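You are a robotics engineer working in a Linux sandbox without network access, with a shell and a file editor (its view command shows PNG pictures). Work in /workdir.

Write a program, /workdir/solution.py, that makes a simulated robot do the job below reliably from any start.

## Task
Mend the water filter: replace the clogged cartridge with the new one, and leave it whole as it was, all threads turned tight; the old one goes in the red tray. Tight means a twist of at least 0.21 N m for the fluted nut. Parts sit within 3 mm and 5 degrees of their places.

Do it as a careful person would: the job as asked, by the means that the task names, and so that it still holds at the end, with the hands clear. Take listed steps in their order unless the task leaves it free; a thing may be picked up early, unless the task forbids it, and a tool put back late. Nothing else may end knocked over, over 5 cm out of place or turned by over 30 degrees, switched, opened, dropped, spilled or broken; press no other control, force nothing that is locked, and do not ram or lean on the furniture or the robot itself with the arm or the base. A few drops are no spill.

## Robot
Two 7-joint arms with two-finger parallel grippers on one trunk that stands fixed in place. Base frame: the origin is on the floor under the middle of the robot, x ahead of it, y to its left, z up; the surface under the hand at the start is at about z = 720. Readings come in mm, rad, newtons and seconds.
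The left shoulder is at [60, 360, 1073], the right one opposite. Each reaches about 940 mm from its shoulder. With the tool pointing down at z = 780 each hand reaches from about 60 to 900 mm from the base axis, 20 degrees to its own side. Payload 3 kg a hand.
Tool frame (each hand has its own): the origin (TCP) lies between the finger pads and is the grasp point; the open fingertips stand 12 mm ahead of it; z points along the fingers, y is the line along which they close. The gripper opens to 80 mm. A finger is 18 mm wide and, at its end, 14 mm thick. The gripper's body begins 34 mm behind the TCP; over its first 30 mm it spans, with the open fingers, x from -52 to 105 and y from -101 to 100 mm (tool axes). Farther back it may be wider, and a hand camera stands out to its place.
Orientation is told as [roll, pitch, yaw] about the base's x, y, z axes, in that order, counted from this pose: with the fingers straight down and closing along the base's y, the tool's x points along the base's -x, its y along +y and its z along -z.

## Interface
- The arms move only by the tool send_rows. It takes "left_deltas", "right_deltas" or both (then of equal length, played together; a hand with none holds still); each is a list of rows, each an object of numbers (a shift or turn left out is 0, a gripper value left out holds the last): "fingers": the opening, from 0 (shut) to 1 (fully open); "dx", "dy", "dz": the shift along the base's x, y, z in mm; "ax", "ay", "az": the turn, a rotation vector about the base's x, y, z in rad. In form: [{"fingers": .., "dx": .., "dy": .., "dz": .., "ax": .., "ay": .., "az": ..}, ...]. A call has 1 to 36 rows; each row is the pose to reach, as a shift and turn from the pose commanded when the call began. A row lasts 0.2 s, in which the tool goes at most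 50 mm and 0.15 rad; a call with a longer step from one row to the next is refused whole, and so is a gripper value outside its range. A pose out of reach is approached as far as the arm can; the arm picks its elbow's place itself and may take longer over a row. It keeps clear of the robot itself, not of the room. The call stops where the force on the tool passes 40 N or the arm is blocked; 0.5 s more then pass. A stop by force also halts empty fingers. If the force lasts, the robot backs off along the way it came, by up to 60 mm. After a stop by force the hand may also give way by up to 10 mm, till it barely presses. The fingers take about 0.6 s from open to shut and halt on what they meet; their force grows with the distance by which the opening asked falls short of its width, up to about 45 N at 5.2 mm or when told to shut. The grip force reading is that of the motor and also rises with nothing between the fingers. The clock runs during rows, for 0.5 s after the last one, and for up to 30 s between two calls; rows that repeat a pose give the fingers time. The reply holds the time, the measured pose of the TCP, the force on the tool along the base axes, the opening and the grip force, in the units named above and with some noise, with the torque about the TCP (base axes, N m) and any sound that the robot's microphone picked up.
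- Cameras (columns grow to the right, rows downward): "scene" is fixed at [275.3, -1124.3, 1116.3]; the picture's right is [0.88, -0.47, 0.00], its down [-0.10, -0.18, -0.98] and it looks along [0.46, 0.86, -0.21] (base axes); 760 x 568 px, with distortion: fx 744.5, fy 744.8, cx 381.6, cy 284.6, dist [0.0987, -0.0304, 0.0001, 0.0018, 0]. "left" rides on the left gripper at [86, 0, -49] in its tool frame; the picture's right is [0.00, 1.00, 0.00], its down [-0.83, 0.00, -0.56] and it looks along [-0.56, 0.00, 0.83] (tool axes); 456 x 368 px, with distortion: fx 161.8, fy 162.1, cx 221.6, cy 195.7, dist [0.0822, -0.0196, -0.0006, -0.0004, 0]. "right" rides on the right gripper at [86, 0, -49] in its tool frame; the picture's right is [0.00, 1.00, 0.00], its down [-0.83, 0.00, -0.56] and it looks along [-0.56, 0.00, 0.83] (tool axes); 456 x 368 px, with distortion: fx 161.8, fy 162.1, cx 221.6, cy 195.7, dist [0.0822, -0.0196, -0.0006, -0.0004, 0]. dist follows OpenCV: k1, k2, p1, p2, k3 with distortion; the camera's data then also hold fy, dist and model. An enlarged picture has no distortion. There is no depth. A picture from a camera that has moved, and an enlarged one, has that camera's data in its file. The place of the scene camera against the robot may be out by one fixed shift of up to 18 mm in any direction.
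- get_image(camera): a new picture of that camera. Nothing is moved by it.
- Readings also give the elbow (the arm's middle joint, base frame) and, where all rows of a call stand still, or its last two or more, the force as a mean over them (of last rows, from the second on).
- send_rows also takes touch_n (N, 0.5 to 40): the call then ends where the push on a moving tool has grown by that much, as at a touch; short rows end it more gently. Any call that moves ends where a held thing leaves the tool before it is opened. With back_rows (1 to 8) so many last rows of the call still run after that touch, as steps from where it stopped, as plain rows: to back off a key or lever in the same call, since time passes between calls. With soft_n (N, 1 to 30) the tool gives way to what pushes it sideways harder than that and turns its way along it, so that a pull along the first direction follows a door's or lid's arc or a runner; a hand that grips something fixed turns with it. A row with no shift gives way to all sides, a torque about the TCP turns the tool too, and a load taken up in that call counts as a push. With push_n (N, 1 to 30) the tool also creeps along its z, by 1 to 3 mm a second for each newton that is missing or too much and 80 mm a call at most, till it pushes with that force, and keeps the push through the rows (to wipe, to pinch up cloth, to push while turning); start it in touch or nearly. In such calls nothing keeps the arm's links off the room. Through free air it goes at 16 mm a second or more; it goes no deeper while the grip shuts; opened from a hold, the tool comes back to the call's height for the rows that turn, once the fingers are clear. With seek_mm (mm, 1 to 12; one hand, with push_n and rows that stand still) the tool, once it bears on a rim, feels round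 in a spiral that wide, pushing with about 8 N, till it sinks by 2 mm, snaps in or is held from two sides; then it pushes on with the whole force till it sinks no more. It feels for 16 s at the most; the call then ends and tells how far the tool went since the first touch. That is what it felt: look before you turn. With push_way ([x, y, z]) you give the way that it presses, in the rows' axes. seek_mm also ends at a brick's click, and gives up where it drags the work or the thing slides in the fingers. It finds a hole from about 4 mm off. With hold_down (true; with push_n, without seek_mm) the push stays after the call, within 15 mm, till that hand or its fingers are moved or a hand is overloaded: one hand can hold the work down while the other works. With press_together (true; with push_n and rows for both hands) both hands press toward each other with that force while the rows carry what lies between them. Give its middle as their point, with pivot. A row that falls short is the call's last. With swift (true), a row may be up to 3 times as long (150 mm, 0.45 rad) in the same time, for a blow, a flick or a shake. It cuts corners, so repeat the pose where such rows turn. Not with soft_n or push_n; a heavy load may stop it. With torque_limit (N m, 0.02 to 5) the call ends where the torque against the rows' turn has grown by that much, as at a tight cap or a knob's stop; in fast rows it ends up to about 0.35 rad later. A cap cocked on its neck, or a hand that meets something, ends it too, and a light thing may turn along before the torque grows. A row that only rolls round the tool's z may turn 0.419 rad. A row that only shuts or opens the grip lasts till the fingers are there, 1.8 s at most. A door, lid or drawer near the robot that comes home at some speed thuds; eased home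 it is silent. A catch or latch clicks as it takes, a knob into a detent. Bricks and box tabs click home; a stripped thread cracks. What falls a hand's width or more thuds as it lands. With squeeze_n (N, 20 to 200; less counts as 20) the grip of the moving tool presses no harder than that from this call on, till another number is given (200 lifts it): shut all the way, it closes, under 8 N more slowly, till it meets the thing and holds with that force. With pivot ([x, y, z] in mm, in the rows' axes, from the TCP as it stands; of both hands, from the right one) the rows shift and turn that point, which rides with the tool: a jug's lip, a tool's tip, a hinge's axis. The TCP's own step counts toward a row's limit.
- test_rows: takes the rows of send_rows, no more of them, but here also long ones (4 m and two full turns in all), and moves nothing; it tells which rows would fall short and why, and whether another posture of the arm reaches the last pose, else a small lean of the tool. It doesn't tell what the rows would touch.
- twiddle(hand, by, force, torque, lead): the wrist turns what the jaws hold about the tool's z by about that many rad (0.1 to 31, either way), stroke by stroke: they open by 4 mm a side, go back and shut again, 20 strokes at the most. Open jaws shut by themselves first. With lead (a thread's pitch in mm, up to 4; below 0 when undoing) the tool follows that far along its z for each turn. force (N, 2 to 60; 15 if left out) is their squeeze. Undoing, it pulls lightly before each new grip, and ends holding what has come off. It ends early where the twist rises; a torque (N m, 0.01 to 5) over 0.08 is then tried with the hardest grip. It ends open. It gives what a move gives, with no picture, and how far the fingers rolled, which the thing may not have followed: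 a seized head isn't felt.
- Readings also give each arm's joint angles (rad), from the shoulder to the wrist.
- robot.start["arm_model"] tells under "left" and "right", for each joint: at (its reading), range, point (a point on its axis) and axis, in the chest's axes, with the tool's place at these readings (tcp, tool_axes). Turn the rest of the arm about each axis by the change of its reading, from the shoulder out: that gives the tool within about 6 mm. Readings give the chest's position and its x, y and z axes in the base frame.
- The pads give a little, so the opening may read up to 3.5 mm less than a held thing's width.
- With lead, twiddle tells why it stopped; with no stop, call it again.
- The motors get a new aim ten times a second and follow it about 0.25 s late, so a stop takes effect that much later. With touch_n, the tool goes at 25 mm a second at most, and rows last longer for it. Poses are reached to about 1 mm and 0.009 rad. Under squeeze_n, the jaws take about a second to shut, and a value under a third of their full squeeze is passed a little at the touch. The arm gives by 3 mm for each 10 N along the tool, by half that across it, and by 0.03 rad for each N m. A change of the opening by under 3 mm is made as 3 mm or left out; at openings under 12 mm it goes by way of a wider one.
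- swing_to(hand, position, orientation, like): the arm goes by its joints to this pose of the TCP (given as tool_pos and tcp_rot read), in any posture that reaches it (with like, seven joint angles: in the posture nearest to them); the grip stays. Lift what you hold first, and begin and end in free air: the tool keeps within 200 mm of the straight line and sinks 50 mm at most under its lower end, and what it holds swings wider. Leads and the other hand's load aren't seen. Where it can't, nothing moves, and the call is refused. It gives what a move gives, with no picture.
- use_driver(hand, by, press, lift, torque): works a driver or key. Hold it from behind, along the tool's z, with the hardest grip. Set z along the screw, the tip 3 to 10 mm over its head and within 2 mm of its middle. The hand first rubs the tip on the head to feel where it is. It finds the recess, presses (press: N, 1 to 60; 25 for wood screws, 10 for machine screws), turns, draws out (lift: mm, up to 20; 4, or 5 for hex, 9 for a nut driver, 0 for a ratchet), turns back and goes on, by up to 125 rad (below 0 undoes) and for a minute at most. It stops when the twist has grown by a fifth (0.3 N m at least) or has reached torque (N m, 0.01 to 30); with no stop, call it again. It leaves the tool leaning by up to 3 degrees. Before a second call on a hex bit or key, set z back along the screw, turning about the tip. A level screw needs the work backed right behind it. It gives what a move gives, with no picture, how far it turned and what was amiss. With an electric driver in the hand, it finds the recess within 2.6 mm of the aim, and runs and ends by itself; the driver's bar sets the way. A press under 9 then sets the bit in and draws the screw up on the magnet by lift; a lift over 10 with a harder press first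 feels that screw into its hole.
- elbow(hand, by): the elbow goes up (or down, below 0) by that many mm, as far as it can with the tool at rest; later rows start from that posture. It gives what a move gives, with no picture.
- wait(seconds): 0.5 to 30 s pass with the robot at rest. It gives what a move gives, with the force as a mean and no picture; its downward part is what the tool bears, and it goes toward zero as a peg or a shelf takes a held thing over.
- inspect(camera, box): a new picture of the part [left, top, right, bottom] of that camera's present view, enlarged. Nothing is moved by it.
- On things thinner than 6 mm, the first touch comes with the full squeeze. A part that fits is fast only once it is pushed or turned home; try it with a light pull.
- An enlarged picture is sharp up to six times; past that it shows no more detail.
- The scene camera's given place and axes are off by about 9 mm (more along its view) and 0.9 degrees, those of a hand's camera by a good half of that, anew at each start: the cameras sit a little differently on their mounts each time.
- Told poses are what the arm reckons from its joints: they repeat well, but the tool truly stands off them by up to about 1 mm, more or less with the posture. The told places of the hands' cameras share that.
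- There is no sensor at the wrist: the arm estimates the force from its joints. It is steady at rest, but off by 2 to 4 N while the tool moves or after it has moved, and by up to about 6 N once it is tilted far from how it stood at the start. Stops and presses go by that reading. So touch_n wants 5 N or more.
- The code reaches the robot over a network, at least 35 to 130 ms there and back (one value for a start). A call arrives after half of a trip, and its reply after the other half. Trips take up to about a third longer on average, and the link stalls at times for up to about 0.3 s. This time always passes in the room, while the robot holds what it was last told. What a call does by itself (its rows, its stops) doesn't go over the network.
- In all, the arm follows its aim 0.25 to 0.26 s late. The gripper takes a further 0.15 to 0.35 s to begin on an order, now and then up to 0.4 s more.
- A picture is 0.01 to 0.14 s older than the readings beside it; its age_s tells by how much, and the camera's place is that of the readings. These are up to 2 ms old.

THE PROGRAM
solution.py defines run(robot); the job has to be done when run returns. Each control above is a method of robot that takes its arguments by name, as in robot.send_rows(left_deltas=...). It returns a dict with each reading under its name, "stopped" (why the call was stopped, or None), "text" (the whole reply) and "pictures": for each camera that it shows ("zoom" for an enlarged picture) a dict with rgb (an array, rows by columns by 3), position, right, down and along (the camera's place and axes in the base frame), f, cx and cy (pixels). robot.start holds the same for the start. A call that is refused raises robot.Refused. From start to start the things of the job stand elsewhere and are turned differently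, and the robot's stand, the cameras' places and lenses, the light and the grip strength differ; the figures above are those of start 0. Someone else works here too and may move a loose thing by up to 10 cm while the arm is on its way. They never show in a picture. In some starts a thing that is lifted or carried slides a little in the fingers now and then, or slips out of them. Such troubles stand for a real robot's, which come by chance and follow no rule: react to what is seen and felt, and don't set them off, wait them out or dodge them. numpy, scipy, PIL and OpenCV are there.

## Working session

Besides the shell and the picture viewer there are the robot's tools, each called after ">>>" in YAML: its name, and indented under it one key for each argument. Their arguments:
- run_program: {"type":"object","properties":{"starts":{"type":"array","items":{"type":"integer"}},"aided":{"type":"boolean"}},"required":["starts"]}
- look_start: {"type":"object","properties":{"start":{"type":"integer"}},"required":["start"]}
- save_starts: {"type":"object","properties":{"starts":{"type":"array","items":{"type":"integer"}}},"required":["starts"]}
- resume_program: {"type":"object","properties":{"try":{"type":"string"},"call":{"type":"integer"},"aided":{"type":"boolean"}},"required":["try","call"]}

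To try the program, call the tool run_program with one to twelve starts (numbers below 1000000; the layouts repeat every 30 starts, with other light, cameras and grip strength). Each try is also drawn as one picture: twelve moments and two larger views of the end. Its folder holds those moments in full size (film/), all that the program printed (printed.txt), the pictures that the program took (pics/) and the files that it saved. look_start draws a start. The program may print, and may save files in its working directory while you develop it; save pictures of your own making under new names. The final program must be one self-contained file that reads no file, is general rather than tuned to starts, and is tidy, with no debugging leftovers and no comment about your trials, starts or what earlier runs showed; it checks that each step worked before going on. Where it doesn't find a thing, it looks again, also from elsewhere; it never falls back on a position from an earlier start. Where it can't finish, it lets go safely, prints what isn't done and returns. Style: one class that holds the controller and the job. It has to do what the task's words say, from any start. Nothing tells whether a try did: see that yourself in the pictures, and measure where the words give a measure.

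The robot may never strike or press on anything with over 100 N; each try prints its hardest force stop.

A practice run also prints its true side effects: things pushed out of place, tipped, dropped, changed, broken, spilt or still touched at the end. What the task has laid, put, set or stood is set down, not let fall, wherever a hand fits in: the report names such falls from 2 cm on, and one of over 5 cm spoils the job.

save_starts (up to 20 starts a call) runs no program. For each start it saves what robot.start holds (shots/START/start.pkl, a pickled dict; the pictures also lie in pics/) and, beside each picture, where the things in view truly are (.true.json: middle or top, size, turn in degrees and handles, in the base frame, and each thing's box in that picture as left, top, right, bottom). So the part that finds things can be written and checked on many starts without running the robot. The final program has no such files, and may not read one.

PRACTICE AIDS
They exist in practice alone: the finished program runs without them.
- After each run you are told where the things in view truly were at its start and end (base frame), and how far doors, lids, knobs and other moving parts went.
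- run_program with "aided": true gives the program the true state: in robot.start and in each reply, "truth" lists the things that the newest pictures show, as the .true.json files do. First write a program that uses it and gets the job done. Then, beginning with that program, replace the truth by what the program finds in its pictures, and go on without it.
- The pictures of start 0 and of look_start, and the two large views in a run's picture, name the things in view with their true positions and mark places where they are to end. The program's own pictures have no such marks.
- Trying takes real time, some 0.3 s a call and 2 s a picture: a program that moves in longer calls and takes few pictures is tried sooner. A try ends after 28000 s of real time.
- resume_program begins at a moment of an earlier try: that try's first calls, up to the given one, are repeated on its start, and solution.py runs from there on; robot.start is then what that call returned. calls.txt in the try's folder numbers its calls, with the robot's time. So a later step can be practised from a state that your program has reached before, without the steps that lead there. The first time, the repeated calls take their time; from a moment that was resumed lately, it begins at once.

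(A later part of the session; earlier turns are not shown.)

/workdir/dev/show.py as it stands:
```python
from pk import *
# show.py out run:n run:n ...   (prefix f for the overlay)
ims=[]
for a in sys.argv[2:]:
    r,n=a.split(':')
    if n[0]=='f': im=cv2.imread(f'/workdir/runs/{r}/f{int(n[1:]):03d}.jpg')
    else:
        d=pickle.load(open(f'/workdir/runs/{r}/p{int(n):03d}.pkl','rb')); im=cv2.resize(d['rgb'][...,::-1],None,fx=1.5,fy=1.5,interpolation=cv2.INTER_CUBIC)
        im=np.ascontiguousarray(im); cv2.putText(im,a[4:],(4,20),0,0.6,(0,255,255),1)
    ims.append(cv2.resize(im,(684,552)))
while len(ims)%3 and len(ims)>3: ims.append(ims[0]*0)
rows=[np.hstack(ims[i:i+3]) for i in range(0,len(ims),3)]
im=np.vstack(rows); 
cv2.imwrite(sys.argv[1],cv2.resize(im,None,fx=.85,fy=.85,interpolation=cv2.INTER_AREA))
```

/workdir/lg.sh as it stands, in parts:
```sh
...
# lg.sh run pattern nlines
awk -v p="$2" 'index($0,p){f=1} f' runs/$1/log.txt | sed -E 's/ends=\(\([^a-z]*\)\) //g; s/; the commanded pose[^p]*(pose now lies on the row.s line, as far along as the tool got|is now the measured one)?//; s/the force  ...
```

>>> run_program:
  starts: [55,32,53,66,67,68,69,70,71,72,73,74]
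  aided: true

```text
start 55: the program ran to its end; ended at 1216 s after 481 calls; force stops 0; side effects: wf housing was dropped, not set down; picture: runs/022_start55/film.png
truly, at the start (base frame, mm): water filter base middle [751.0, -14.0, 802.0], turned -137.0 degrees; new cartridge middle [683.0, 230.0, 762.0], turned 148.0 degrees; sealing cap middle [757.0, 9.0, 840.0], turned -137.0 degrees; clear filter housing middle [757.0, 9.0, 810.0], turned -137.0 degrees; fluted nut middle [757.0, 9.0, 880.0], turned -137.0 degrees; clogged cartridge middle [757.0, 9.0, 790.0], turned -137.0 degrees; scrap top [695.0, -276.0, 724.0], turned -78.0 degrees; red tray middle [695.0, -276.0, 735.0], turned -78.0 degrees
truly, at the end (base frame, mm): water filter base middle [751.0, -14.0, 802.0], turned -137.0 degrees; new cartridge middle [757.0, 9.0, 790.0], turned 132.0 degrees; sealing cap middle [757.0, 9.0, 840.0], turned -138.0 degrees; clear filter housing middle [757.0, 10.0, 810.0], turned 41.0 degrees; fluted nut middle [757.0, 9.0, 880.0], turned -177.0 degrees; clogged cartridge middle [682.0, -283.0, 766.0], turned -157.0 degrees; scrap top [695.0, -276.0, 724.0], turned -78.0 degrees; red tray middle [695.0, -276.0, 735.0], turned -78.0 degrees
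forced ('housing', 'off')
#81 take: LEFT TOOL
forced ('housing', 'off')
#112 set_down: LEFT TOOL
forced ('housing', 'off')
#239 sight_part: the housing is not where it was

start 32: the program ran to its end; ended at 994 s after 358 calls; force stops 0; side effects: none; picture: runs/022_start32/film.png
truly, at the start (base frame, mm): water filter base middle [690.0, 226.0, 802.0], turned -147.0 degrees; new cartridge middle [885.0, 171.0, 762.0], turned -115.0 degrees; sealing cap middle [700.0, 248.0, 840.0], turned -147.0 degrees; clear filter housing middle [700.0, 248.0, 810.0], turned -147.0 degrees; fluted nut middle [700.0, 248.0, 880.0], turned -147.0 degrees; clogged cartridge middle [700.0, 248.0, 790.0], turned -147.0 degrees; scrap top [833.0, -208.0, 724.0], turned -117.0 degrees; red tray middle [833.0, -208.0, 735.0], turned -117.0 degrees
truly, at the end (base frame, mm): water filter base middle [690.0, 226.0, 802.0], turned -147.0 degrees; new cartridge middle [700.0, 248.0, 790.0], turned -126.0 degrees; sealing cap middle [700.0, 248.0, 840.0], turned -148.0 degrees; clear filter housing middle [701.0, 248.0, 810.0], turned -148.0 degrees; fluted nut middle [700.0, 248.0, 880.0], turned 175.0 degrees; clogged cartridge middle [822.0, -200.0, 766.0], turned 169.0 degrees; scrap top [833.0, -208.0, 724.0], turned -117.0 degrees
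forced ('new', 'on')
#165 set_down: LEFT TOOL

start 53: the program ran to its end; ended at 728 s after 341 calls; force stops 0; side effects: wf nut on the floor; picture: runs/022_start53/film.png
truly, at the start (base frame, mm): water filter base middle [724.0, 46.0, 802.0], turned -104.0 degrees; new cartridge middle [739.0, 216.0, 762.0], turned -109.0 degrees; sealing cap middle [716.0, 69.0, 840.0], turned -104.0 degrees; clear filter housing middle [716.0, 69.0, 810.0], turned -104.0 degrees; fluted nut middle [716.0, 69.0, 880.0], turned -104.0 degrees; clogged cartridge middle [716.0, 69.0, 790.0], turned -104.0 degrees; scrap top [839.0, -292.0, 724.0], turned -94.0 degrees
truly, at the end (base frame, mm): water filter base middle [724.0, 46.0, 802.0], turned -104.0 degrees; new cartridge middle [739.0, 216.0, 762.0], turned -109.0 degrees; sealing cap middle [716.0, 69.0, 840.0], turned -104.0 degrees; clear filter housing middle [716.0, 69.0, 810.0], turned -104.0 degrees; fluted nut middle [566.0, 83.0, 14.0], turned 152.0 degrees; clogged cartridge middle [716.0, 69.0, 790.0], turned -104.0 degrees; scrap top [839.0, -292.0, 724.0], turned -94.0 degrees
forced ('nut', 'off')
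#61 set_down: LEFT TOOL
#103 bring: the fluted nut was not found
#140 bring: the fluted nut was not found
Stopped: the fluted nut was not found. Not done: clogged cartridge to the tray, new cartridge to the rod, sealing cap to the rod, housing to the rod, fluted nut to the rod.

start 66: the program ran to its end; ended at 1136 s after 444 calls; force stops 0; side effects: none; picture: runs/022_start66/film.png
truly, at the start (base frame, mm): water filter base middle [753.0, 95.0, 802.0], turned -105.0 degrees; new cartridge middle [796.0, 254.0, 762.0], turned -137.0 degrees; sealing cap middle [746.0, 118.0, 840.0], turned -105.0 degrees; clear filter housing middle [746.0, 118.0, 810.0], turned -105.0 degrees; fluted nut middle [746.0, 118.0, 880.0], turned -105.0 degrees; clogged cartridge middle [746.0, 118.0, 790.0], turned -105.0 degrees; scrap top [721.0, -152.0, 724.0], turned -96.0 degrees; red tray middle [721.0, -152.0, 735.0], turned -96.0 degrees
truly, at the end (base frame, mm): water filter base middle [753.0, 95.0, 802.0], turned -105.0 degrees; new cartridge middle [746.0, 119.0, 790.0], turned -148.0 degrees; sealing cap middle [746.0, 118.0, 840.0], turned -105.0 degrees; clear filter housing middle [746.0, 119.0, 810.0], turned 3.0 degrees; fluted nut middle [746.0, 118.0, 880.0], turned -127.0 degrees; clogged cartridge middle [723.0, -152.0, 766.0], turned -122.0 degrees; scrap top [721.0, -152.0, 724.0], turned -96.0 degrees
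forced ('old', 'off')
#118 take: LEFT TOOL
forced ('housing', 'on')
#225 take: LEFT TOOL
forced ('housing', 'on')

start 67: the program ran to its end; ended at 1171 s after 491 calls; force stops 0; side effects: none; picture: runs/022_start67/film.png
truly, at the start (base frame, mm): water filter base middle [749.0, -76.0, 802.0], turned -75.0 degrees; new cartridge middle [911.0, 72.0, 762.0], turned 148.0 degrees; sealing cap middle [731.0, -60.0, 840.0], turned -75.0 degrees; clear filter housing middle [731.0, -60.0, 810.0], turned -75.0 degrees; fluted nut middle [731.0, -60.0, 880.0], turned -75.0 degrees; clogged cartridge middle [731.0, -60.0, 790.0], turned -75.0 degrees; scrap top [704.0, -343.0, 724.0], turned -93.0 degrees; red tray middle [704.0, -343.0, 735.0], turned -93.0 degrees
truly, at the end (base frame, mm): water filter base middle [749.0, -76.0, 802.0], turned -75.0 degrees; new cartridge middle [730.0, -60.0, 790.0], turned 138.0 degrees; sealing cap middle [731.0, -59.0, 840.0], turned -75.0 degrees; clear filter housing middle [732.0, -60.0, 810.0], turned 73.0 degrees; fluted nut middle [731.0, -60.0, 880.0], turned 72.0 degrees; clogged cartridge middle [704.0, -344.0, 766.0], turned -98.0 degrees; scrap top [704.0, -343.0, 724.0], turned -93.0 degrees; red tray middle [704.0, -343.0, 735.0], turned -93.0 degrees
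forced ('housing', 'off')
#80 take: LEFT TOOL
forced ('old', 'off')
#148 take: LEFT TOOL
#201 take: the hand met something over the new cartridge
#229 sight_part: the new cartridge is not where it was
forced ('housing', 'on')

start 68: the program ran to its end; ended at 835 s after 411 calls; force stops 0; side effects: none; picture: runs/022_start68/film.png
truly, at the start (base frame, mm): water filter base middle [797.0, -57.0, 802.0], turned -65.0 degrees; new cartridge middle [643.0, 1.0, 762.0], turned 7.0 degrees; sealing cap middle [776.0, -44.0, 840.0], turned -65.0 degrees; clear filter housing middle [776.0, -44.0, 810.0], turned -65.0 degrees; fluted nut middle [776.0, -44.0, 880.0], turned -65.0 degrees; clogged cartridge middle [776.0, -44.0, 790.0], turned -65.0 degrees; scrap top [764.0, -513.0, 724.0], turned -126.0 degrees
truly, at the end (base frame, mm): water filter base middle [797.0, -57.0, 802.0], turned -65.0 degrees; new cartridge middle [776.0, -45.0, 790.0], turned 173.0 degrees; sealing cap middle [777.0, -44.0, 840.0], turned -65.0 degrees; clear filter housing middle [953.0, -309.0, 749.0], turned 32.0 degrees; fluted nut middle [690.0, -158.0, 728.0], turned 105.0 degrees; clogged cartridge middle [759.0, -529.0, 766.0], turned -99.0 degrees; scrap top [759.0, -528.0, 724.0], turned -124.0 degrees; red tray middle [759.0, -528.0, 735.0], turned -124.0 degrees
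forced ('housing', 'off')
#78 take: LEFT TOOL
forced ('housing', 'off')
#110 set_down: LEFT TOOL
forced ('new', 'on')
#191 take: LEFT TOOL
#297 bring: no hand can move the housing
#313 bring: no hand can move the housing
Stopped: no hand can move the housing. Not done: housing to the rod, fluted nut to the rod.

start 69: the program ran to its end; ended at 1081 s after 508 calls; force stops 0; side effects: none; picture: runs/022_start69/film.png
truly, at the start (base frame, mm): water filter base middle [816.0, 94.0, 802.0], turned -97.0 degrees; new cartridge middle [600.0, 198.0, 762.0], turned -101.0 degrees; sealing cap middle [805.0, 116.0, 840.0], turned -97.0 degrees; clear filter housing middle [805.0, 116.0, 810.0], turned -97.0 degrees; fluted nut middle [805.0, 116.0, 880.0], turned -97.0 degrees; clogged cartridge middle [805.0, 116.0, 790.0], turned -97.0 degrees; scrap top [763.0, -204.0, 724.0], turned -111.0 degrees; red tray middle [763.0, -204.0, 735.0], turned -111.0 degrees
truly, at the end (base frame, mm): water filter base middle [816.0, 94.0, 802.0], turned -97.0 degrees; new cartridge middle [806.0, 117.0, 790.0], turned -117.0 degrees; sealing cap middle [805.0, 116.0, 840.0], turned -168.0 degrees; clear filter housing middle [805.0, 117.0, 810.0], turned -91.0 degrees; fluted nut middle [798.0, -115.0, 728.0], turned -3.0 degrees; clogged cartridge middle [750.0, -204.0, 766.0], turned -111.0 degrees; scrap top [762.0, -210.0, 724.0], turned -109.0 degrees
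forced ('nut', 'off')
#60 set_down: LEFT TOOL
#134 set_down: LEFT TOOL
forced ('cap', 'on')
#253 thread_on: LEFT TOOL
forced ('nut', 'on')
#397 bring: no hand can move the fluted nut
#415 bring: no hand can move the fluted nut
Stopped: no hand can move the fluted nut. Not done: fluted nut to the rod.

start 70: the program ran to its end; ended at 1078 s after 435 calls; force stops 0; side effects: none; picture: runs/022_start70/film.png
truly, at the start (base frame, mm): water filter base middle [810.0, 67.0, 802.0], turned -94.0 degrees; new cartridge middle [813.0, 270.0, 762.0], turned -16.0 degrees; sealing cap middle [798.0, 88.0, 840.0], turned -94.0 degrees; clear filter housing middle [798.0, 88.0, 810.0], turned -94.0 degrees; fluted nut middle [798.0, 88.0, 880.0], turned -94.0 degrees; clogged cartridge middle [798.0, 88.0, 790.0], turned -94.0 degrees; scrap top [727.0, -355.0, 724.0], turned -128.0 degrees
truly, at the end (base frame, mm): water filter base middle [809.0, 67.0, 802.0], turned -94.0 degrees; new cartridge middle [798.0, 88.0, 790.0], turned -29.0 degrees; sealing cap middle [798.0, 88.0, 840.0], turned 116.0 degrees; clear filter housing middle [798.0, 87.0, 810.0], turned -90.0 degrees; fluted nut middle [798.0, 88.0, 880.0], turned -96.0 degrees; clogged cartridge middle [727.0, -354.0, 766.0], turned -124.0 degrees; scrap top [727.0, -355.0, 724.0], turned -128.0 degrees; red tray middle [727.0, -355.0, 735.0], turned -128.0 degrees
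forced ('cap', 'off')
#99 set_down: LEFT TOOL
forced ('cap', 'off')
#144 take: LEFT TOOL
forced ('cap', 'off')
#294 sight_part: the sealing cap is not where it was

start 71: the program ran to its end; ended at 668 s after 323 calls; force stops 0; side effects: wf nut on the floor; picture: runs/022_start71/film.png
truly, at the start (base frame, mm): water filter base middle [787.0, -25.0, 802.0], turned -43.0 degrees; new cartridge middle [730.0, 259.0, 762.0], turned 77.0 degrees; sealing cap middle [764.0, -20.0, 840.0], turned -43.0 degrees; clear filter housing middle [764.0, -20.0, 810.0], turned -43.0 degrees; fluted nut middle [764.0, -20.0, 880.0], turned -43.0 degrees; clogged cartridge middle [764.0, -20.0, 790.0], turned -43.0 degrees; scrap top [794.0, -267.0, 724.0], turned -54.0 degrees
truly, at the end (base frame, mm): water filter base middle [787.0, -25.0, 802.0], turned -43.0 degrees; new cartridge middle [730.0, 259.0, 762.0], turned 77.0 degrees; sealing cap middle [764.0, -21.0, 840.0], turned -43.0 degrees; clear filter housing middle [764.0, -20.0, 810.0], turned -43.0 degrees; fluted nut middle [-250.0, -485.0, 14.0], turned 13.0 degrees; clogged cartridge middle [764.0, -20.0, 790.0], turned -43.0 degrees; scrap top [794.0, -267.0, 724.0], turned -54.0 degrees
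forced ('nut', 'off')
#61 set_down: LEFT TOOL
#99 bring: the fluted nut was not found
#134 bring: the fluted nut was not found
Stopped: the fluted nut was not found. Not done: clogged cartridge to the tray, new cartridge to the rod, sealing cap to the rod, housing to the rod, fluted nut to the rod.

start 72: the program ran to its end; ended at 1211 s after 489 calls; force stops 0; side effects: none; picture: runs/022_start72/film.png
truly, at the start (base frame, mm): water filter base middle [762.0, -116.0, 802.0], turned -131.0 degrees; new cartridge middle [860.0, 78.0, 762.0], turned -143.0 degrees; sealing cap middle [765.0, -92.0, 840.0], turned -131.0 degrees; clear filter housing middle [765.0, -92.0, 810.0], turned -131.0 degrees; fluted nut middle [765.0, -92.0, 880.0], turned -131.0 degrees; clogged cartridge middle [765.0, -92.0, 790.0], turned -131.0 degrees; scrap top [831.0, -426.0, 724.0], turned -105.0 degrees
truly, at the end (base frame, mm): water filter base middle [762.0, -116.0, 802.0], turned -131.0 degrees; new cartridge middle [764.0, -92.0, 790.0], turned -146.0 degrees; sealing cap middle [765.0, -92.0, 840.0], turned -137.0 degrees; clear filter housing middle [765.0, -93.0, 810.0], turned -130.0 degrees; fluted nut middle [765.0, -92.0, 880.0], turned 32.0 degrees; clogged cartridge middle [824.0, -426.0, 766.0], turned -163.0 degrees; scrap top [831.0, -426.0, 724.0], turned -105.0 degrees
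forced ('new', 'on')
#166 thread_on: LEFT TOOL
forced ('cap', 'on')
#241 take: LEFT TOOL
forced ('housing', 'on')
#311 take: LEFT TOOL

start 73: the program ran to its end; ended at 712 s after 340 calls; force stops 0; side effects: none; picture: runs/022_start73/film.png
truly, at the start (base frame, mm): water filter base middle [805.0, -16.0, 802.0], turned -38.0 degrees; new cartridge middle [721.0, 289.0, 762.0], turned -176.0 degrees; sealing cap middle [781.0, -14.0, 840.0], turned -38.0 degrees; clear filter housing middle [781.0, -14.0, 810.0], turned -38.0 degrees; fluted nut middle [781.0, -14.0, 880.0], turned -38.0 degrees; clogged cartridge middle [781.0, -14.0, 790.0], turned -38.0 degrees; scrap top [865.0, -314.0, 724.0], turned -114.0 degrees
truly, at the end (base frame, mm): water filter base middle [805.0, -16.0, 802.0], turned -38.0 degrees; new cartridge middle [721.0, 289.0, 762.0], turned -176.0 degrees; sealing cap middle [781.0, -14.0, 840.0], turned -38.0 degrees; clear filter housing middle [781.0, -14.0, 810.0], turned -38.0 degrees; fluted nut middle [6.0, -221.0, 60.0], turned 56.0 degrees; clogged cartridge middle [781.0, -14.0, 790.0], turned -38.0 degrees; scrap top [865.0, -314.0, 724.0], turned -114.0 degrees
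forced ('nut', 'off')
#61 set_down: LEFT TOOL
#100 bring: the fluted nut was not found
#139 bring: the fluted nut was not found
Stopped: the fluted nut was not found. Not done: clogged cartridge to the tray, new cartridge to the rod, sealing cap to the rod, housing to the rod, fluted nut to the rod.

start 74: the program ran to its end; ended at 1144 s after 464 calls; force stops 0; side effects: none; picture: runs/022_start74/film.png
truly, at the start (base frame, mm): water filter base middle [795.0, 67.0, 802.0], turned -97.0 degrees; new cartridge middle [663.0, 290.0, 762.0], turned 77.0 degrees; sealing cap middle [785.0, 88.0, 840.0], turned -97.0 degrees; clear filter housing middle [785.0, 88.0, 810.0], turned -97.0 degrees; fluted nut middle [785.0, 88.0, 880.0], turned -97.0 degrees; clogged cartridge middle [785.0, 88.0, 790.0], turned -97.0 degrees; scrap top [785.0, -360.0, 724.0], turned -78.0 degrees; red tray middle [785.0, -360.0, 735.0], turned -78.0 degrees
truly, at the end (base frame, mm): water filter base middle [795.0, 67.0, 802.0], turned -97.0 degrees; new cartridge middle [784.0, 88.0, 790.0], turned 61.0 degrees; sealing cap middle [785.0, 89.0, 840.0], turned -89.0 degrees; clear filter housing middle [785.0, 88.0, 810.0], turned 137.0 degrees; fluted nut middle [785.0, 88.0, 880.0], turned -102.0 degrees; clogged cartridge middle [785.0, -361.0, 766.0], turned -144.0 degrees; scrap top [785.0, -360.0, 724.0], turned -78.0 degrees; red tray middle [785.0, -360.0, 735.0], turned -78.0 degrees
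forced ('housing', 'off')
#81 take: LEFT TOOL
forced ('housing', 'off')
#111 set_down: LEFT TOOL
#163 sight_part: the housing is not where it was
forced ('cap', 'off')
```

```bash
cd /workdir; grep -v "  fit\|posture" runs/022_start55/log.txt | sed -E 's/ends=\(\([^a-z]*\)\) //g; s/; the commanded pose.*pos \[/ pos [/; s/the force on the tool changed by as much as was asked/TOUCH/; s/grip=\{[^}]*\} //; s/planned_axis=.*//' | awk '/#1[4-9][0-9]\]|#2[0-9][0-9]\]/' | grep -v "sight_part (.*\(nut\|new\)" | cut -c1-190 | head -90
```

```text
[406s #142] identify (housing,[706.6 232.5 831.0])
[453s #151] identify (housing,[752.8 255.7 745.0])
[459s #155] plan (housing,table) -> {name=housing site=table spot=[660.0 395.0 720.0] angles=[0.00 -3.14] merit=526.95 margin=27.35} 
[459s #155] take (housing,{hand=left start=[0.00 -1.32] axis=[1.00 -0.00 0.00] hold=(24,58) margin=27.35 strain=23.15})
[459s #155] sight_part (left,housing,[0.00 -1.32])
[485s #162] feel_down (left,[752.7 146.8 752.6],0) -> -0.13 
[492s #165] set_down ({name=housing site=table spot=[660.0 395.0 720.0] angles=[0.00 -3.14] merit=526.95 margin=27.35})
[496s #166]    text ['heard: thud']
[498s #167]    FORCED DROP ('housing', 'off') (5, 0.7273521291329755) [628.4, 363.5, 930.2] 0.0
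[498s #167] !! set_down a move of the left hand failed (the held thing left the tool)
[498s #167] get_clear ()
[502s #169] take_stock ()
[502s #169] find_base ()
[509s #172]    truth clear filter housing [545.0, 299.0, 749.0] 90 114.0
[520s #179] search_rod (housing)
[533s #189] bring (housing,table)
[533s #189] search_table (housing)
[541s #194] identify (housing,[590.8 320.3 745.0])
[545s #198] plan (housing,table) -> {name=housing site=table spot=[645.0 410.0 720.0] angles=[0.00 0.00] merit=556.14 margin=30.00} 
[545s #198] take (housing,{hand=left start=[0.00 0.53] axis=[1.00 0.00 0.00] hold=(72,58) margin=30.00 strain=1.59})
[545s #198] sight_part (left,housing,[0.00 0.53])
[568s #205] feel_down (left,[554.2 303.5 752.1],0) -> 0.06 
[575s #208] set_down ({name=housing site=table spot=[645.0 410.0 720.0] angles=[0.00 0.00] merit=556.14 margin=30.00})
[583s #211]    truth clear filter housing [635.0, 409.0, 794.0] 90 95.0
[583s #211] gauge_load () -> None {name=housing width=58 foot=[72.6 -0.09 2.83] axis=[-1.00 0.00 0.00] 
[588s #213]    send_rows {'touch_n': 6} STOP stopped in row 7 (left hand): TOUCH pos [645.4, 410.2, 752.0] F [-0.7, -1.1, -2.0] T [0.07, 0.02, 0.41] gap 57.2 []
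[588s #213] feel_down (left,[644.9 410.1 751.9],7) -> 0.10 
[591s #215] sight_part (left,housing,[0.00 0.00])
[592s #217]    truth clear filter housing [635.0, 416.0, 749.0] 90 95.0
[592s #217] plan (housing,table) -> {name=housing site=table spot=[825.0 305.0 720.0] angles=[0.96 0.00] merit=959.92 margin=29.93} 
[592s #217] take (housing,{hand=left start=[-0.61 0.00] axis=[0.00 0.00 1.00] hold=(124,34) margin=30.00 strain=0})
[592s #217] sight_part (left,housing,[-0.61 0.00])
[610s #225] feel_down (left,[696.4 421.9 752.8],0) -> 0.75 
[616s #228] set_down ({name=housing site=table spot=[825.0 305.0 720.0] angles=[0.96 0.00] merit=959.92 margin=29.93})
[628s #232]    truth clear filter housing [835.0, 305.0, 827.0] 11 64.0
[628s #232] gauge_load () -> None {name=housing width=34 foot=[99.1 1.67 74.3] axis=[-0.82 -0.01 -0.57] 
[633s #234]    send_rows {'touch_n': 6} STOP stopped in row 7 (left hand): TOUCH pos [819.9, 305.5, 847.0] F [1.7, -2.2, -0.7] T [0.03, 0.23, 0.72] gap 31.2 []
[634s #235]    send_rows {'touch_n': 10} STOP stopped in row 4 (left hand): TOUCH pos [820.0, 305.4, 847.0] F [0.4, -1.4, 0.0] T [0.0, 0.22, 0.67] gap 31.2 []
[634s #235] feel_down (left,[819.9 305.8 844.1],7) -> 2.93 
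[636s #237] sight_part (left,housing,[0.96 0.00])
[638s #239]    truth clear filter housing [848.0, 302.0, 782.0] 0 64.0
[638s #239] !! sight_part the housing is not where it was
[638s #239] get_clear ()
[641s #241] take_stock ()
[641s #241] find_base ()
[662s #256] bring (housing,table)
[662s #256] search_table (housing)
[669s #261] identify (housing,[840.8 301.4 831.0])
[675s #265] plan (housing,table) -> {name=housing site=table spot=[750.0 335.0 720.0] angles=[0.17 0.00] merit=982.29 margin=30.00} 
[675s #265] take (housing,{hand=left start=[0.17 0.00] axis=[0.00 0.00 1.00] hold=None margin=30.00 strain=0.00})
[675s #265] sight_part (left,housing,[0.17 0.00])
[685s #270] feel_down (left,[846.8 302.9 842.8],0) -> 0.32 
[692s #273] set_down ({name=housing site=table spot=[750.0 335.0 720.0] angles=[0.17 0.00] merit=982.29 margin=30.00})
[699s #276]    truth clear filter housing [751.0, 334.0, 827.0] 0 66.0
[699s #276] gauge_load () -> None {name=housing width=34 foot=[20.6 0.35 121.3] axis=[-0.17 -0.00 -0.99] 
[704s #278]    send_rows {'touch_n': 6} STOP stopped in row 7 (left hand): TOUCH pos [749.3, 334.7, 842.9] F [-0.5, -0.4, 0.0] T [0.02, 0.04, 0.29] gap 31.3 []
[704s #278] feel_down (left,[749.6 334.4 843.0],7) -> -0.10 
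[707s #280] sight_part (left,housing,[0.17 0.00])
[708s #282]    truth clear filter housing [750.0, 334.0, 782.0] 0 66.0
[708s #282] bring (cap,table)
[708s #282] plan (cap,table) -> {name=cap site=table spot=[585.0 95.0 720.0] angles=[0.00 0.00] merit=992.32 margin=30.00} 
[708s #282] take (cap,{hand=left start=[0.00 0.00] axis=[0.00 0.00 1.00] hold=None margin=30.00 strain=0.00})
[723s #290] feel_down (left,[757.2 10.0 854.9],4) -> -1.12 
[728s #294] set_down ({name=cap site=table spot=[585.0 95.0 720.0] angles=[0.00 0.00] merit=992.32 margin=30.00})
[737s #297]    truth sealing cap [585.0, 94.0, 773.0] 0 -137.0
[737s #297] gauge_load () -> None {name=cap width=24 foot=[0.12 0.54 21.2] axis=[0.01 0.00 -1.00] 
[741s #299]    send_rows {'touch_n': 6} STOP stopped in row 7 (left hand): TOUCH pos [585.4, 94.8, 740.7] F [0.9, -0.2, 0.2] T [0.01, 0.35, 0.26] gap 21.5 []
[741s #299] feel_down (left,[585.1 94.4 741.2],7) -> -0.50 
```

```bash
cd /workdir && for s in 68 69; do echo == $s; grep "FORCED\|!!\|truth\|plan " runs/022_start$s/log.txt | sed -E 's/grip=\{[^}]*\} //' | uniq -f2 | cut -c1-150 | awk '!/-> None/ || ++n<3' | tail -32; done; cat dev/drops.py | head -40
```

```text
== 68
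[350s #114]    truth clear filter housing [953.0, -309.0, 749.0] 90 32.0
[350s #114]    truth red tray [759.0, -528.0, 735.0] 0 -124.0
[383s #138]    truth leaflet [1089.0, -467.0, 853.0] 0 -96.0
[383s #139] plan (housing,table) -> None 
[383s #139] plan (cap,table) -> {name=cap site=table spot=[720.0 -250.0 720.0] angles=[0.00 -0.00] merit=991.51 margin=30.00} 
[419s #153]    truth sealing cap [721.0, -249.0, 773.0] 0 -79.0
[427s #159]    truth sealing cap [720.0, -249.0, 727.0] 0 -79.0
[427s #159] plan (old,tray) -> {name=old site=tray spot=[756.9 -529.1 724.0] angles=[0.79 -0.00] merit=160.00 margin=30.00} 
[458s #173]    truth clogged cartridge [758.0, -528.0, 812.0] 0 -99.0
[467s #180]    truth clogged cartridge [759.0, -529.0, 766.0] 0 -99.0
[467s #180] plan (new,rod) -> {name=new site=rod spot=[775.8 -46.3 748.0] angles=[0.79 0.00] merit=160.00 margin=30.00} 
[492s #191]    FORCED DROP ('new', 'on') (1, 0.3021409657567079) [638.4, 2.8, 884.2] 0.0
[492s #191] !! take a move of the left hand failed (the held thing left the tool)
[499s #195]    truth new cartridge [634.0, -81.0, 740.0] 90 -151.0
[534s #223] plan (new,rod) -> {name=new site=table spot=[630.0 275.0 720.0] angles=[0.00 0.00] merit=547.25 margin=25.82} 
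[571s #237]    truth new cartridge [631.0, 274.0, 788.0] 90 -99.0
[580s #243]    truth new cartridge [632.0, 273.0, 740.0] 90 -99.0
[580s #243] plan (new,rod) -> {name=new site=rod spot=[776.3 -45.7 748.0] angles=[0.79 0.00] merit=158.64 margin=28.64} 
[609s #257]    truth new cartridge [679.0, -101.0, 941.0] 0 166.0
[634s #270]    truth new cartridge [776.0, -45.0, 790.0] 0 173.0
[634s #271] plan (cap,rod) -> {name=cap site=rod spot=[775.3 -43.3 833.0] angles=[0.00 -0.00] merit=160.00 margin=30.00} 
[664s #286]    truth sealing cap [714.0, 36.0, 904.0] 0 -57.0
[679s #296]    truth sealing cap [777.0, -44.0, 840.0] 0 -65.0
[679s #297] plan (housing,rod) -> None 
[679s #297] !! bring no hand can move the housing
[702s #313] !! bring no hand can move the housing
[723s #329] !! bring no hand can move the housing
[745s #345] !! bring no hand can move the housing
[766s #361] !! bring no hand can move the housing
[788s #377] !! bring no hand can move the housing
[809s #393] !! bring no hand can move the housing
[831s #409] !! bring no hand can move the housing
== 69
[500s #186] plan (old,tray) -> {name=old site=tray spot=[749.4 -204.5 724.0] angles=[0.70 0.00] merit=151.98 margin=27.23} 
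[536s #202]    truth clogged cartridge [750.0, -204.0, 810.0] 0 -111.0
[544s #209]    truth clogged cartridge [750.0, -204.0, 766.0] 0 -111.0
[544s #209] plan (new,rod) -> {name=new site=rod spot=[805.1 115.1 748.0] angles=[0.79 -0.00] merit=150.29 margin=20.29} 
[578s #224]    truth new cartridge [706.0, 166.0, 941.0] 0 -108.0
[603s #237]    truth new cartridge [806.0, 117.0, 790.0] 0 -116.0
[603s #238] plan (cap,rod) -> {name=cap site=rod spot=[805.7 115.9 833.0] angles=[0.00 0.00] merit=160.00 margin=30.00} 
[638s #253]    FORCED DROP ('cap', 'on') (2, 0.1951851377812599) [691.9, -51.5, 919.1] 0.0
[638s #253] !! thread_on a move of the left hand failed (the held thing left the tool)
[644s #257]    truth sealing cap [637.0, 33.0, 727.0] 0 -118.0
[693s #288] plan (cap,rod) -> {name=cap site=rod spot=[805.5 115.1 833.0] angles=[0.00 0.00] merit=144.24 margin=17.38} 
[721s #302]    truth sealing cap [752.0, 32.0, 904.0] 0 -175.0
[736s #312]    truth sealing cap [805.0, 116.0, 840.0] 0 -168.0
[736s #313] plan (housing,rod) -> {name=housing site=rod spot=[805.7 115.5 748.0] angles=[0.17 0.00] merit=156.51 margin=30.00} 
[754s #325]    truth clear filter housing [746.0, 36.0, 960.0] 1 -99.0
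[754s #326]    truth clear filter housing [745.0, 36.0, 960.0] 1 -99.0
[776s #336]    truth clear filter housing [805.0, 117.0, 810.0] 0 -91.0
[776s #337] plan (nut,rod) -> {name=nut site=hand margin=30.00 merit=80.00} 
[842s #363] plan (nut,rod) -> {name=nut site=rod spot=[805.6 115.5 872.0] angles=[0.00 0.00] merit=160.00 margin=30.00} 
[847s #366]    truth fluted nut [754.0, 33.0, 904.0] 1 -15.0
[851s #369]    FORCED DROP ('nut', 'on') (5, 0.3128727600603971) [783.5, 83.1, 913.6] 0.0
[851s #369] !! thread_on a move of the left hand failed (the held thing left the tool)
[856s #373]    truth fluted nut [798.0, -115.0, 728.0] 0 -3.0
[893s #397] plan (nut,rod) -> None 
[893s #397] !! bring no hand can move the fluted nut
[927s #415] plan (nut,rod) -> None 
[927s #415] !! bring no hand can move the fluted nut
[958s #433] !! bring no hand can move the fluted nut
[987s #451] !! bring no hand can move the fluted nut
[1017s #469] !! bring no hand can move the fluted nut
[1046s #487] !! bring no hand can move the fluted nut
[1077s #506] !! bring no hand can move the fluted nut
import re,glob,sys,numpy as np
N={'nut':'fluted nut','cap':'sealing cap','housing':'clear filter housing','old':'clogged cartridge','new':'new cartridge'}
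rows=[]
for d in sorted(glob.glob('/workdir/runs/0[12]*_start*')):
    try: L=open(d+'/log.txt').read().split('\n')
    except FileNotFoundError: continue
    base=None; held=None; truth={}
    for i,l in enumerate(L):
        m=re.search(r'truth (.*) \[(.*)\] (\S+) (\S+)',l)
        if m:
            truth[m[1]]=np.array(eval(m[2]))
            if m[1]=='fluted nut' and base is None: base=truth[m[1]]
        m=re.search(r'\] take \((\w+),',l)
        if m: held=m[1]
        f='FORCED DROP' in l; n='STOP' in l and 'left the tool' in l
        if f or n:
            pos=np.array(eval(re.search(r'(\[\d[^\]]*\]) [\d.]+$',l)[1] if f else re.search(r'pos (\[[^\]]*\])',l)[1]))
            end=None
            for k in L[i+1:]:
                if '] take (' in k: break
                m=re.search(r'truth '+N[held]+r' \[(.*)\] (\S+) (\S+)',k)
                if m: end=np.array(eval(m[1])); tilt=m[2]
            r=np.hypot(*(pos-base)[:2])
            rows.append((held,round(r),f"{d[-11:].strip('/s')} {'F' if f else 'N'} z{pos[2]-720:.0f} -> "+('?' if end is None else f"moved {np.hypot(*(end-pos)[:2]):.0f} r {np.hypot(*(end-base)[:2]):.0f} z {end[2]-720:.0f} tilt {tilt}")))
for r in sorted(rows):
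    if len(sys.argv)<2 or r[0] in sys.argv: print(*r)
```

```bash
cd /workdir/dev && python drops.py | grep " N "; ls -d ../runs/0[12]*_start* | wc -l; echo; python drops.py nut cap | grep " F "; grep -h "#23[0-2]\]" ../runs/022_start55/log.txt | cut -c1-150; grep -h "#39[0-7]\]" ../runs/022_start69/log.txt | cut -c1-130|head -8; python show.py /tmp/a.png 022_start55:f232 022_start69:f397 022_start68:139
```

```text
cap 149 019_start23 N z67 -> moved 5 r 153 z 7 tilt 0
cap 170 015_start3 N z34 -> moved 2 r 169 z 7 tilt 0
cap 172 016_start3 N z130 -> moved 2 r 171 z 7 tilt 0
cap 173 011_start13 N z146 -> ?
cap 173 013_start13 N z108 -> moved 97 r 88 z 7 tilt 0
cap 212 019_start63 N z93 -> moved 7 r 209 z 7 tilt 0
cap 236 022_start69 N z86 -> moved 1 r 236 z 7 tilt 0
cap 275 014_start16 N z140 -> ?
cap 279 014_start16 N z161 -> moved 265 r 338 z -713 tilt 180
housing 1 011_start0 N z199 -> ?
housing 1 013_start22 N z209 -> moved 1 r 1 z 90 tilt 0
housing 2 016_start8 N z220 -> ?
housing 154 018_start47 N z182 -> moved 2 r 152 z 62 tilt 0
housing 217 015_start12 N z185 -> moved 1 r 217 z 62 tilt 0
housing 217 015_start12 N z267 -> moved 2 r 217 z 62 tilt 0
housing 222 018_start47 N z267 -> moved 1 r 221 z 62 tilt 0
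housing 266 016_start8 N z280 -> ?
new 287 011_start22 N z152 -> ?
new 305 015_start4 N z162 -> moved 68 r 355 z 20 tilt 90
nut 62 018_start47 N z194 -> moved 1682 r 1742 z -706 tilt 90
nut 140 016_start23 N z77 -> moved 45 r 184 z 14 tilt 90
nut 142 015_start3 N z87 -> ?
nut 143 019_start53 N z59 -> moved 12 r 131 z 8 tilt 0
nut 143 019_start63 N z60 -> moved 2 r 143 z 8 tilt 0
nut 145 018_start45 N z103 -> moved 22 r 147 z 8 tilt 180
old 204 019_start53 N z135 -> moved 4 r 203 z 42 tilt 0
115

cap 0 022_start74 F z177 -> moved 1 r 1 z 120 tilt 0
cap 1 016_start35 F z188 -> ?
cap 2 016_start41 F z200 -> moved 1839 r 1841 z -713 tilt 180
cap 59 018_start45 F z200 -> moved 80 r 95 z 7 tilt 0
cap 65 016_start31 F z201 -> moved 173 r 233 z 7 tilt 180
cap 66 015_start24 F z201 -> moved 52 r 97 z 7 tilt 0
cap 76 015_start28 F z202 -> moved 360 r 437 z -713 tilt 0
cap 80 014_start12 F z197 -> moved 46 r 116 z 7 tilt 0
cap 81 015_start12 F z201 -> moved 31 r 105 z 7 tilt 0
cap 86 022_start70 F z172 -> moved 25 r 111 z 7 tilt 0
cap 90 022_start70 F z82 -> moved 14 r 87 z 7 tilt 0
cap 103 015_start16 F z200 -> ?
cap 104 014_start16 F z201 -> moved 69 r 94 z 7 tilt 180
cap 116 016_start43 F z200 -> ?
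cap 145 015_start21 F z200 -> ?
cap 145 022_start72 F z162 -> moved 7 r 144 z 7 tilt 0
cap 157 015_start10 F z199 -> ?
cap 157 016_start10 F z199 -> moved 58 r 99 z 7 tilt 0
cap 157 022_start70 F z199 -> moved 68 r 90 z 7 tilt 0
cap 158 014_start10 F z200 -> moved 121 r 279 z 7 tilt 180
cap 169 015_start20 F z199 -> moved 82 r 91 z 7 tilt 0
cap 202 022_start69 F z199 -> moved 101 r 187 z 7 tilt 0
nut 15 022_start73 F z193 -> moved 787 r 802 z -660 tilt 90
nut 39 015_start21 F z193 -> moved 82 r 97 z 8 tilt 180
nut 39 022_start69 F z194 -> moved 199 r 231 z 8 tilt 0
nut 48 018_start51 F z193 -> moved 512 r 551 z -706 tilt 90
nut 56 018_start48 F z192 -> moved 872 r 867 z -712 tilt 0
nut 61 015_start8 F z192 -> moved 194 r 251 z 14 tilt 90
nut 61 016_start8 F z193 -> moved 104 r 159 z 8 tilt 180
nut 62 014_start8 F z192 -> moved 160 r 222 z 8 tilt 180
nut 65 015_start20 F z193 -> moved 88 r 110 z 8 tilt 0
nut 66 014_start14 F z192 -> moved 67 r 105 z 8 tilt 0
nut 66 022_start71 F z193 -> moved 1050 r 1116 z -706 tilt 90
nut 70 016_start39 F z192 -> moved 146 r 215 z 14 tilt 90
nut 71 019_start53 F z193 -> moved 170 r 241 z 8 tilt 0
nut 71 022_start53 F z192 -> moved 138 r 151 z -706 tilt 90
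nut 72 018_start42 F z193 -> moved 1070 r 1108 z -706 tilt 90
nut 72 018_start53 F z193 -> moved 202 r 274 z 8 tilt 0
nut 96 018_start52 F z142 -> moved 2 r 97 z 8 tilt 0
nut 118 014_start15 F z193 -> moved 19 r 98 z 8 tilt 0
nut 125 018_start52 F z194 -> moved 28 r 97 z 8 tilt 0
nut 131 022_start69 F z193 -> moved 212 r 255 z 8 tilt 180
nut 141 016_start31 F z193 -> moved 63 r 164 z 8 tilt 180
nut 151 016_start39 F z197 -> moved 151 r 284 z 8 tilt 180
[628s #232]    truth clear filter housing [835.0, 305.0, 827.0] 11 64.0
[628s #232]    fit p232 housing foot [830.9 307.3 768.4] d [6.8 -0.36 3.64] lean 2.7 score 0.31
[628s #232]    fit p232 housing foot [857.8 302.6 771.6] d [26.9 -4.7 3.16] lean 15.9 score 0.43
[628s #232]    fit p232 housing foot [858.1 302.6 771.7] d [0.35 0.01 0.11] lean 16.1 score 0.43
[628s #232] gauge_load () -> None {name=housing grip={hand=left start=[-0.61 0.00] axis=[0.00 0.00 1.00] hold=(124,34) margin=30.00 strain=0} width=34
[890s #394] identify (nut,[790.4 -110.1 745.0])
[893s #397]    fit p397 nut foot [797.9 -114.6 719.0] d [-1.30 0.72 -1.01] lean 0.0 score 0.77
[893s #397]    fit p397 nut foot [788.7 -118.7 734.3] d [-11.0 -12.4 -0.45] lean 99.3 score 0.59
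[893s #397]    fit p397 nut foot [798.0 -125.4 727.5] d [-1.51 -2.81 1.12] lean 37.4 score 0.53
[893s #397]    fit p397 nut foot [805.6 -117.6 726.5] d [2.90 3.22 0.04] lean 37.3 score 0.61
[893s #397]    fit p397 nut foot [809.0 -113.6 725.2] d [4.5 4.0 -1.23] lean 45.4 score 0.71
[893s #397]    fit p397 nut foot [809.3 -112.0 724.6] d [4.8 1.94 -1.81] lean 46.6 score 0.78
[893s #397]    fit p397 nut foot [805.2 -109.4 726.5] d [2.57 1.37 0.06] lean 41.2 score 0.71
```

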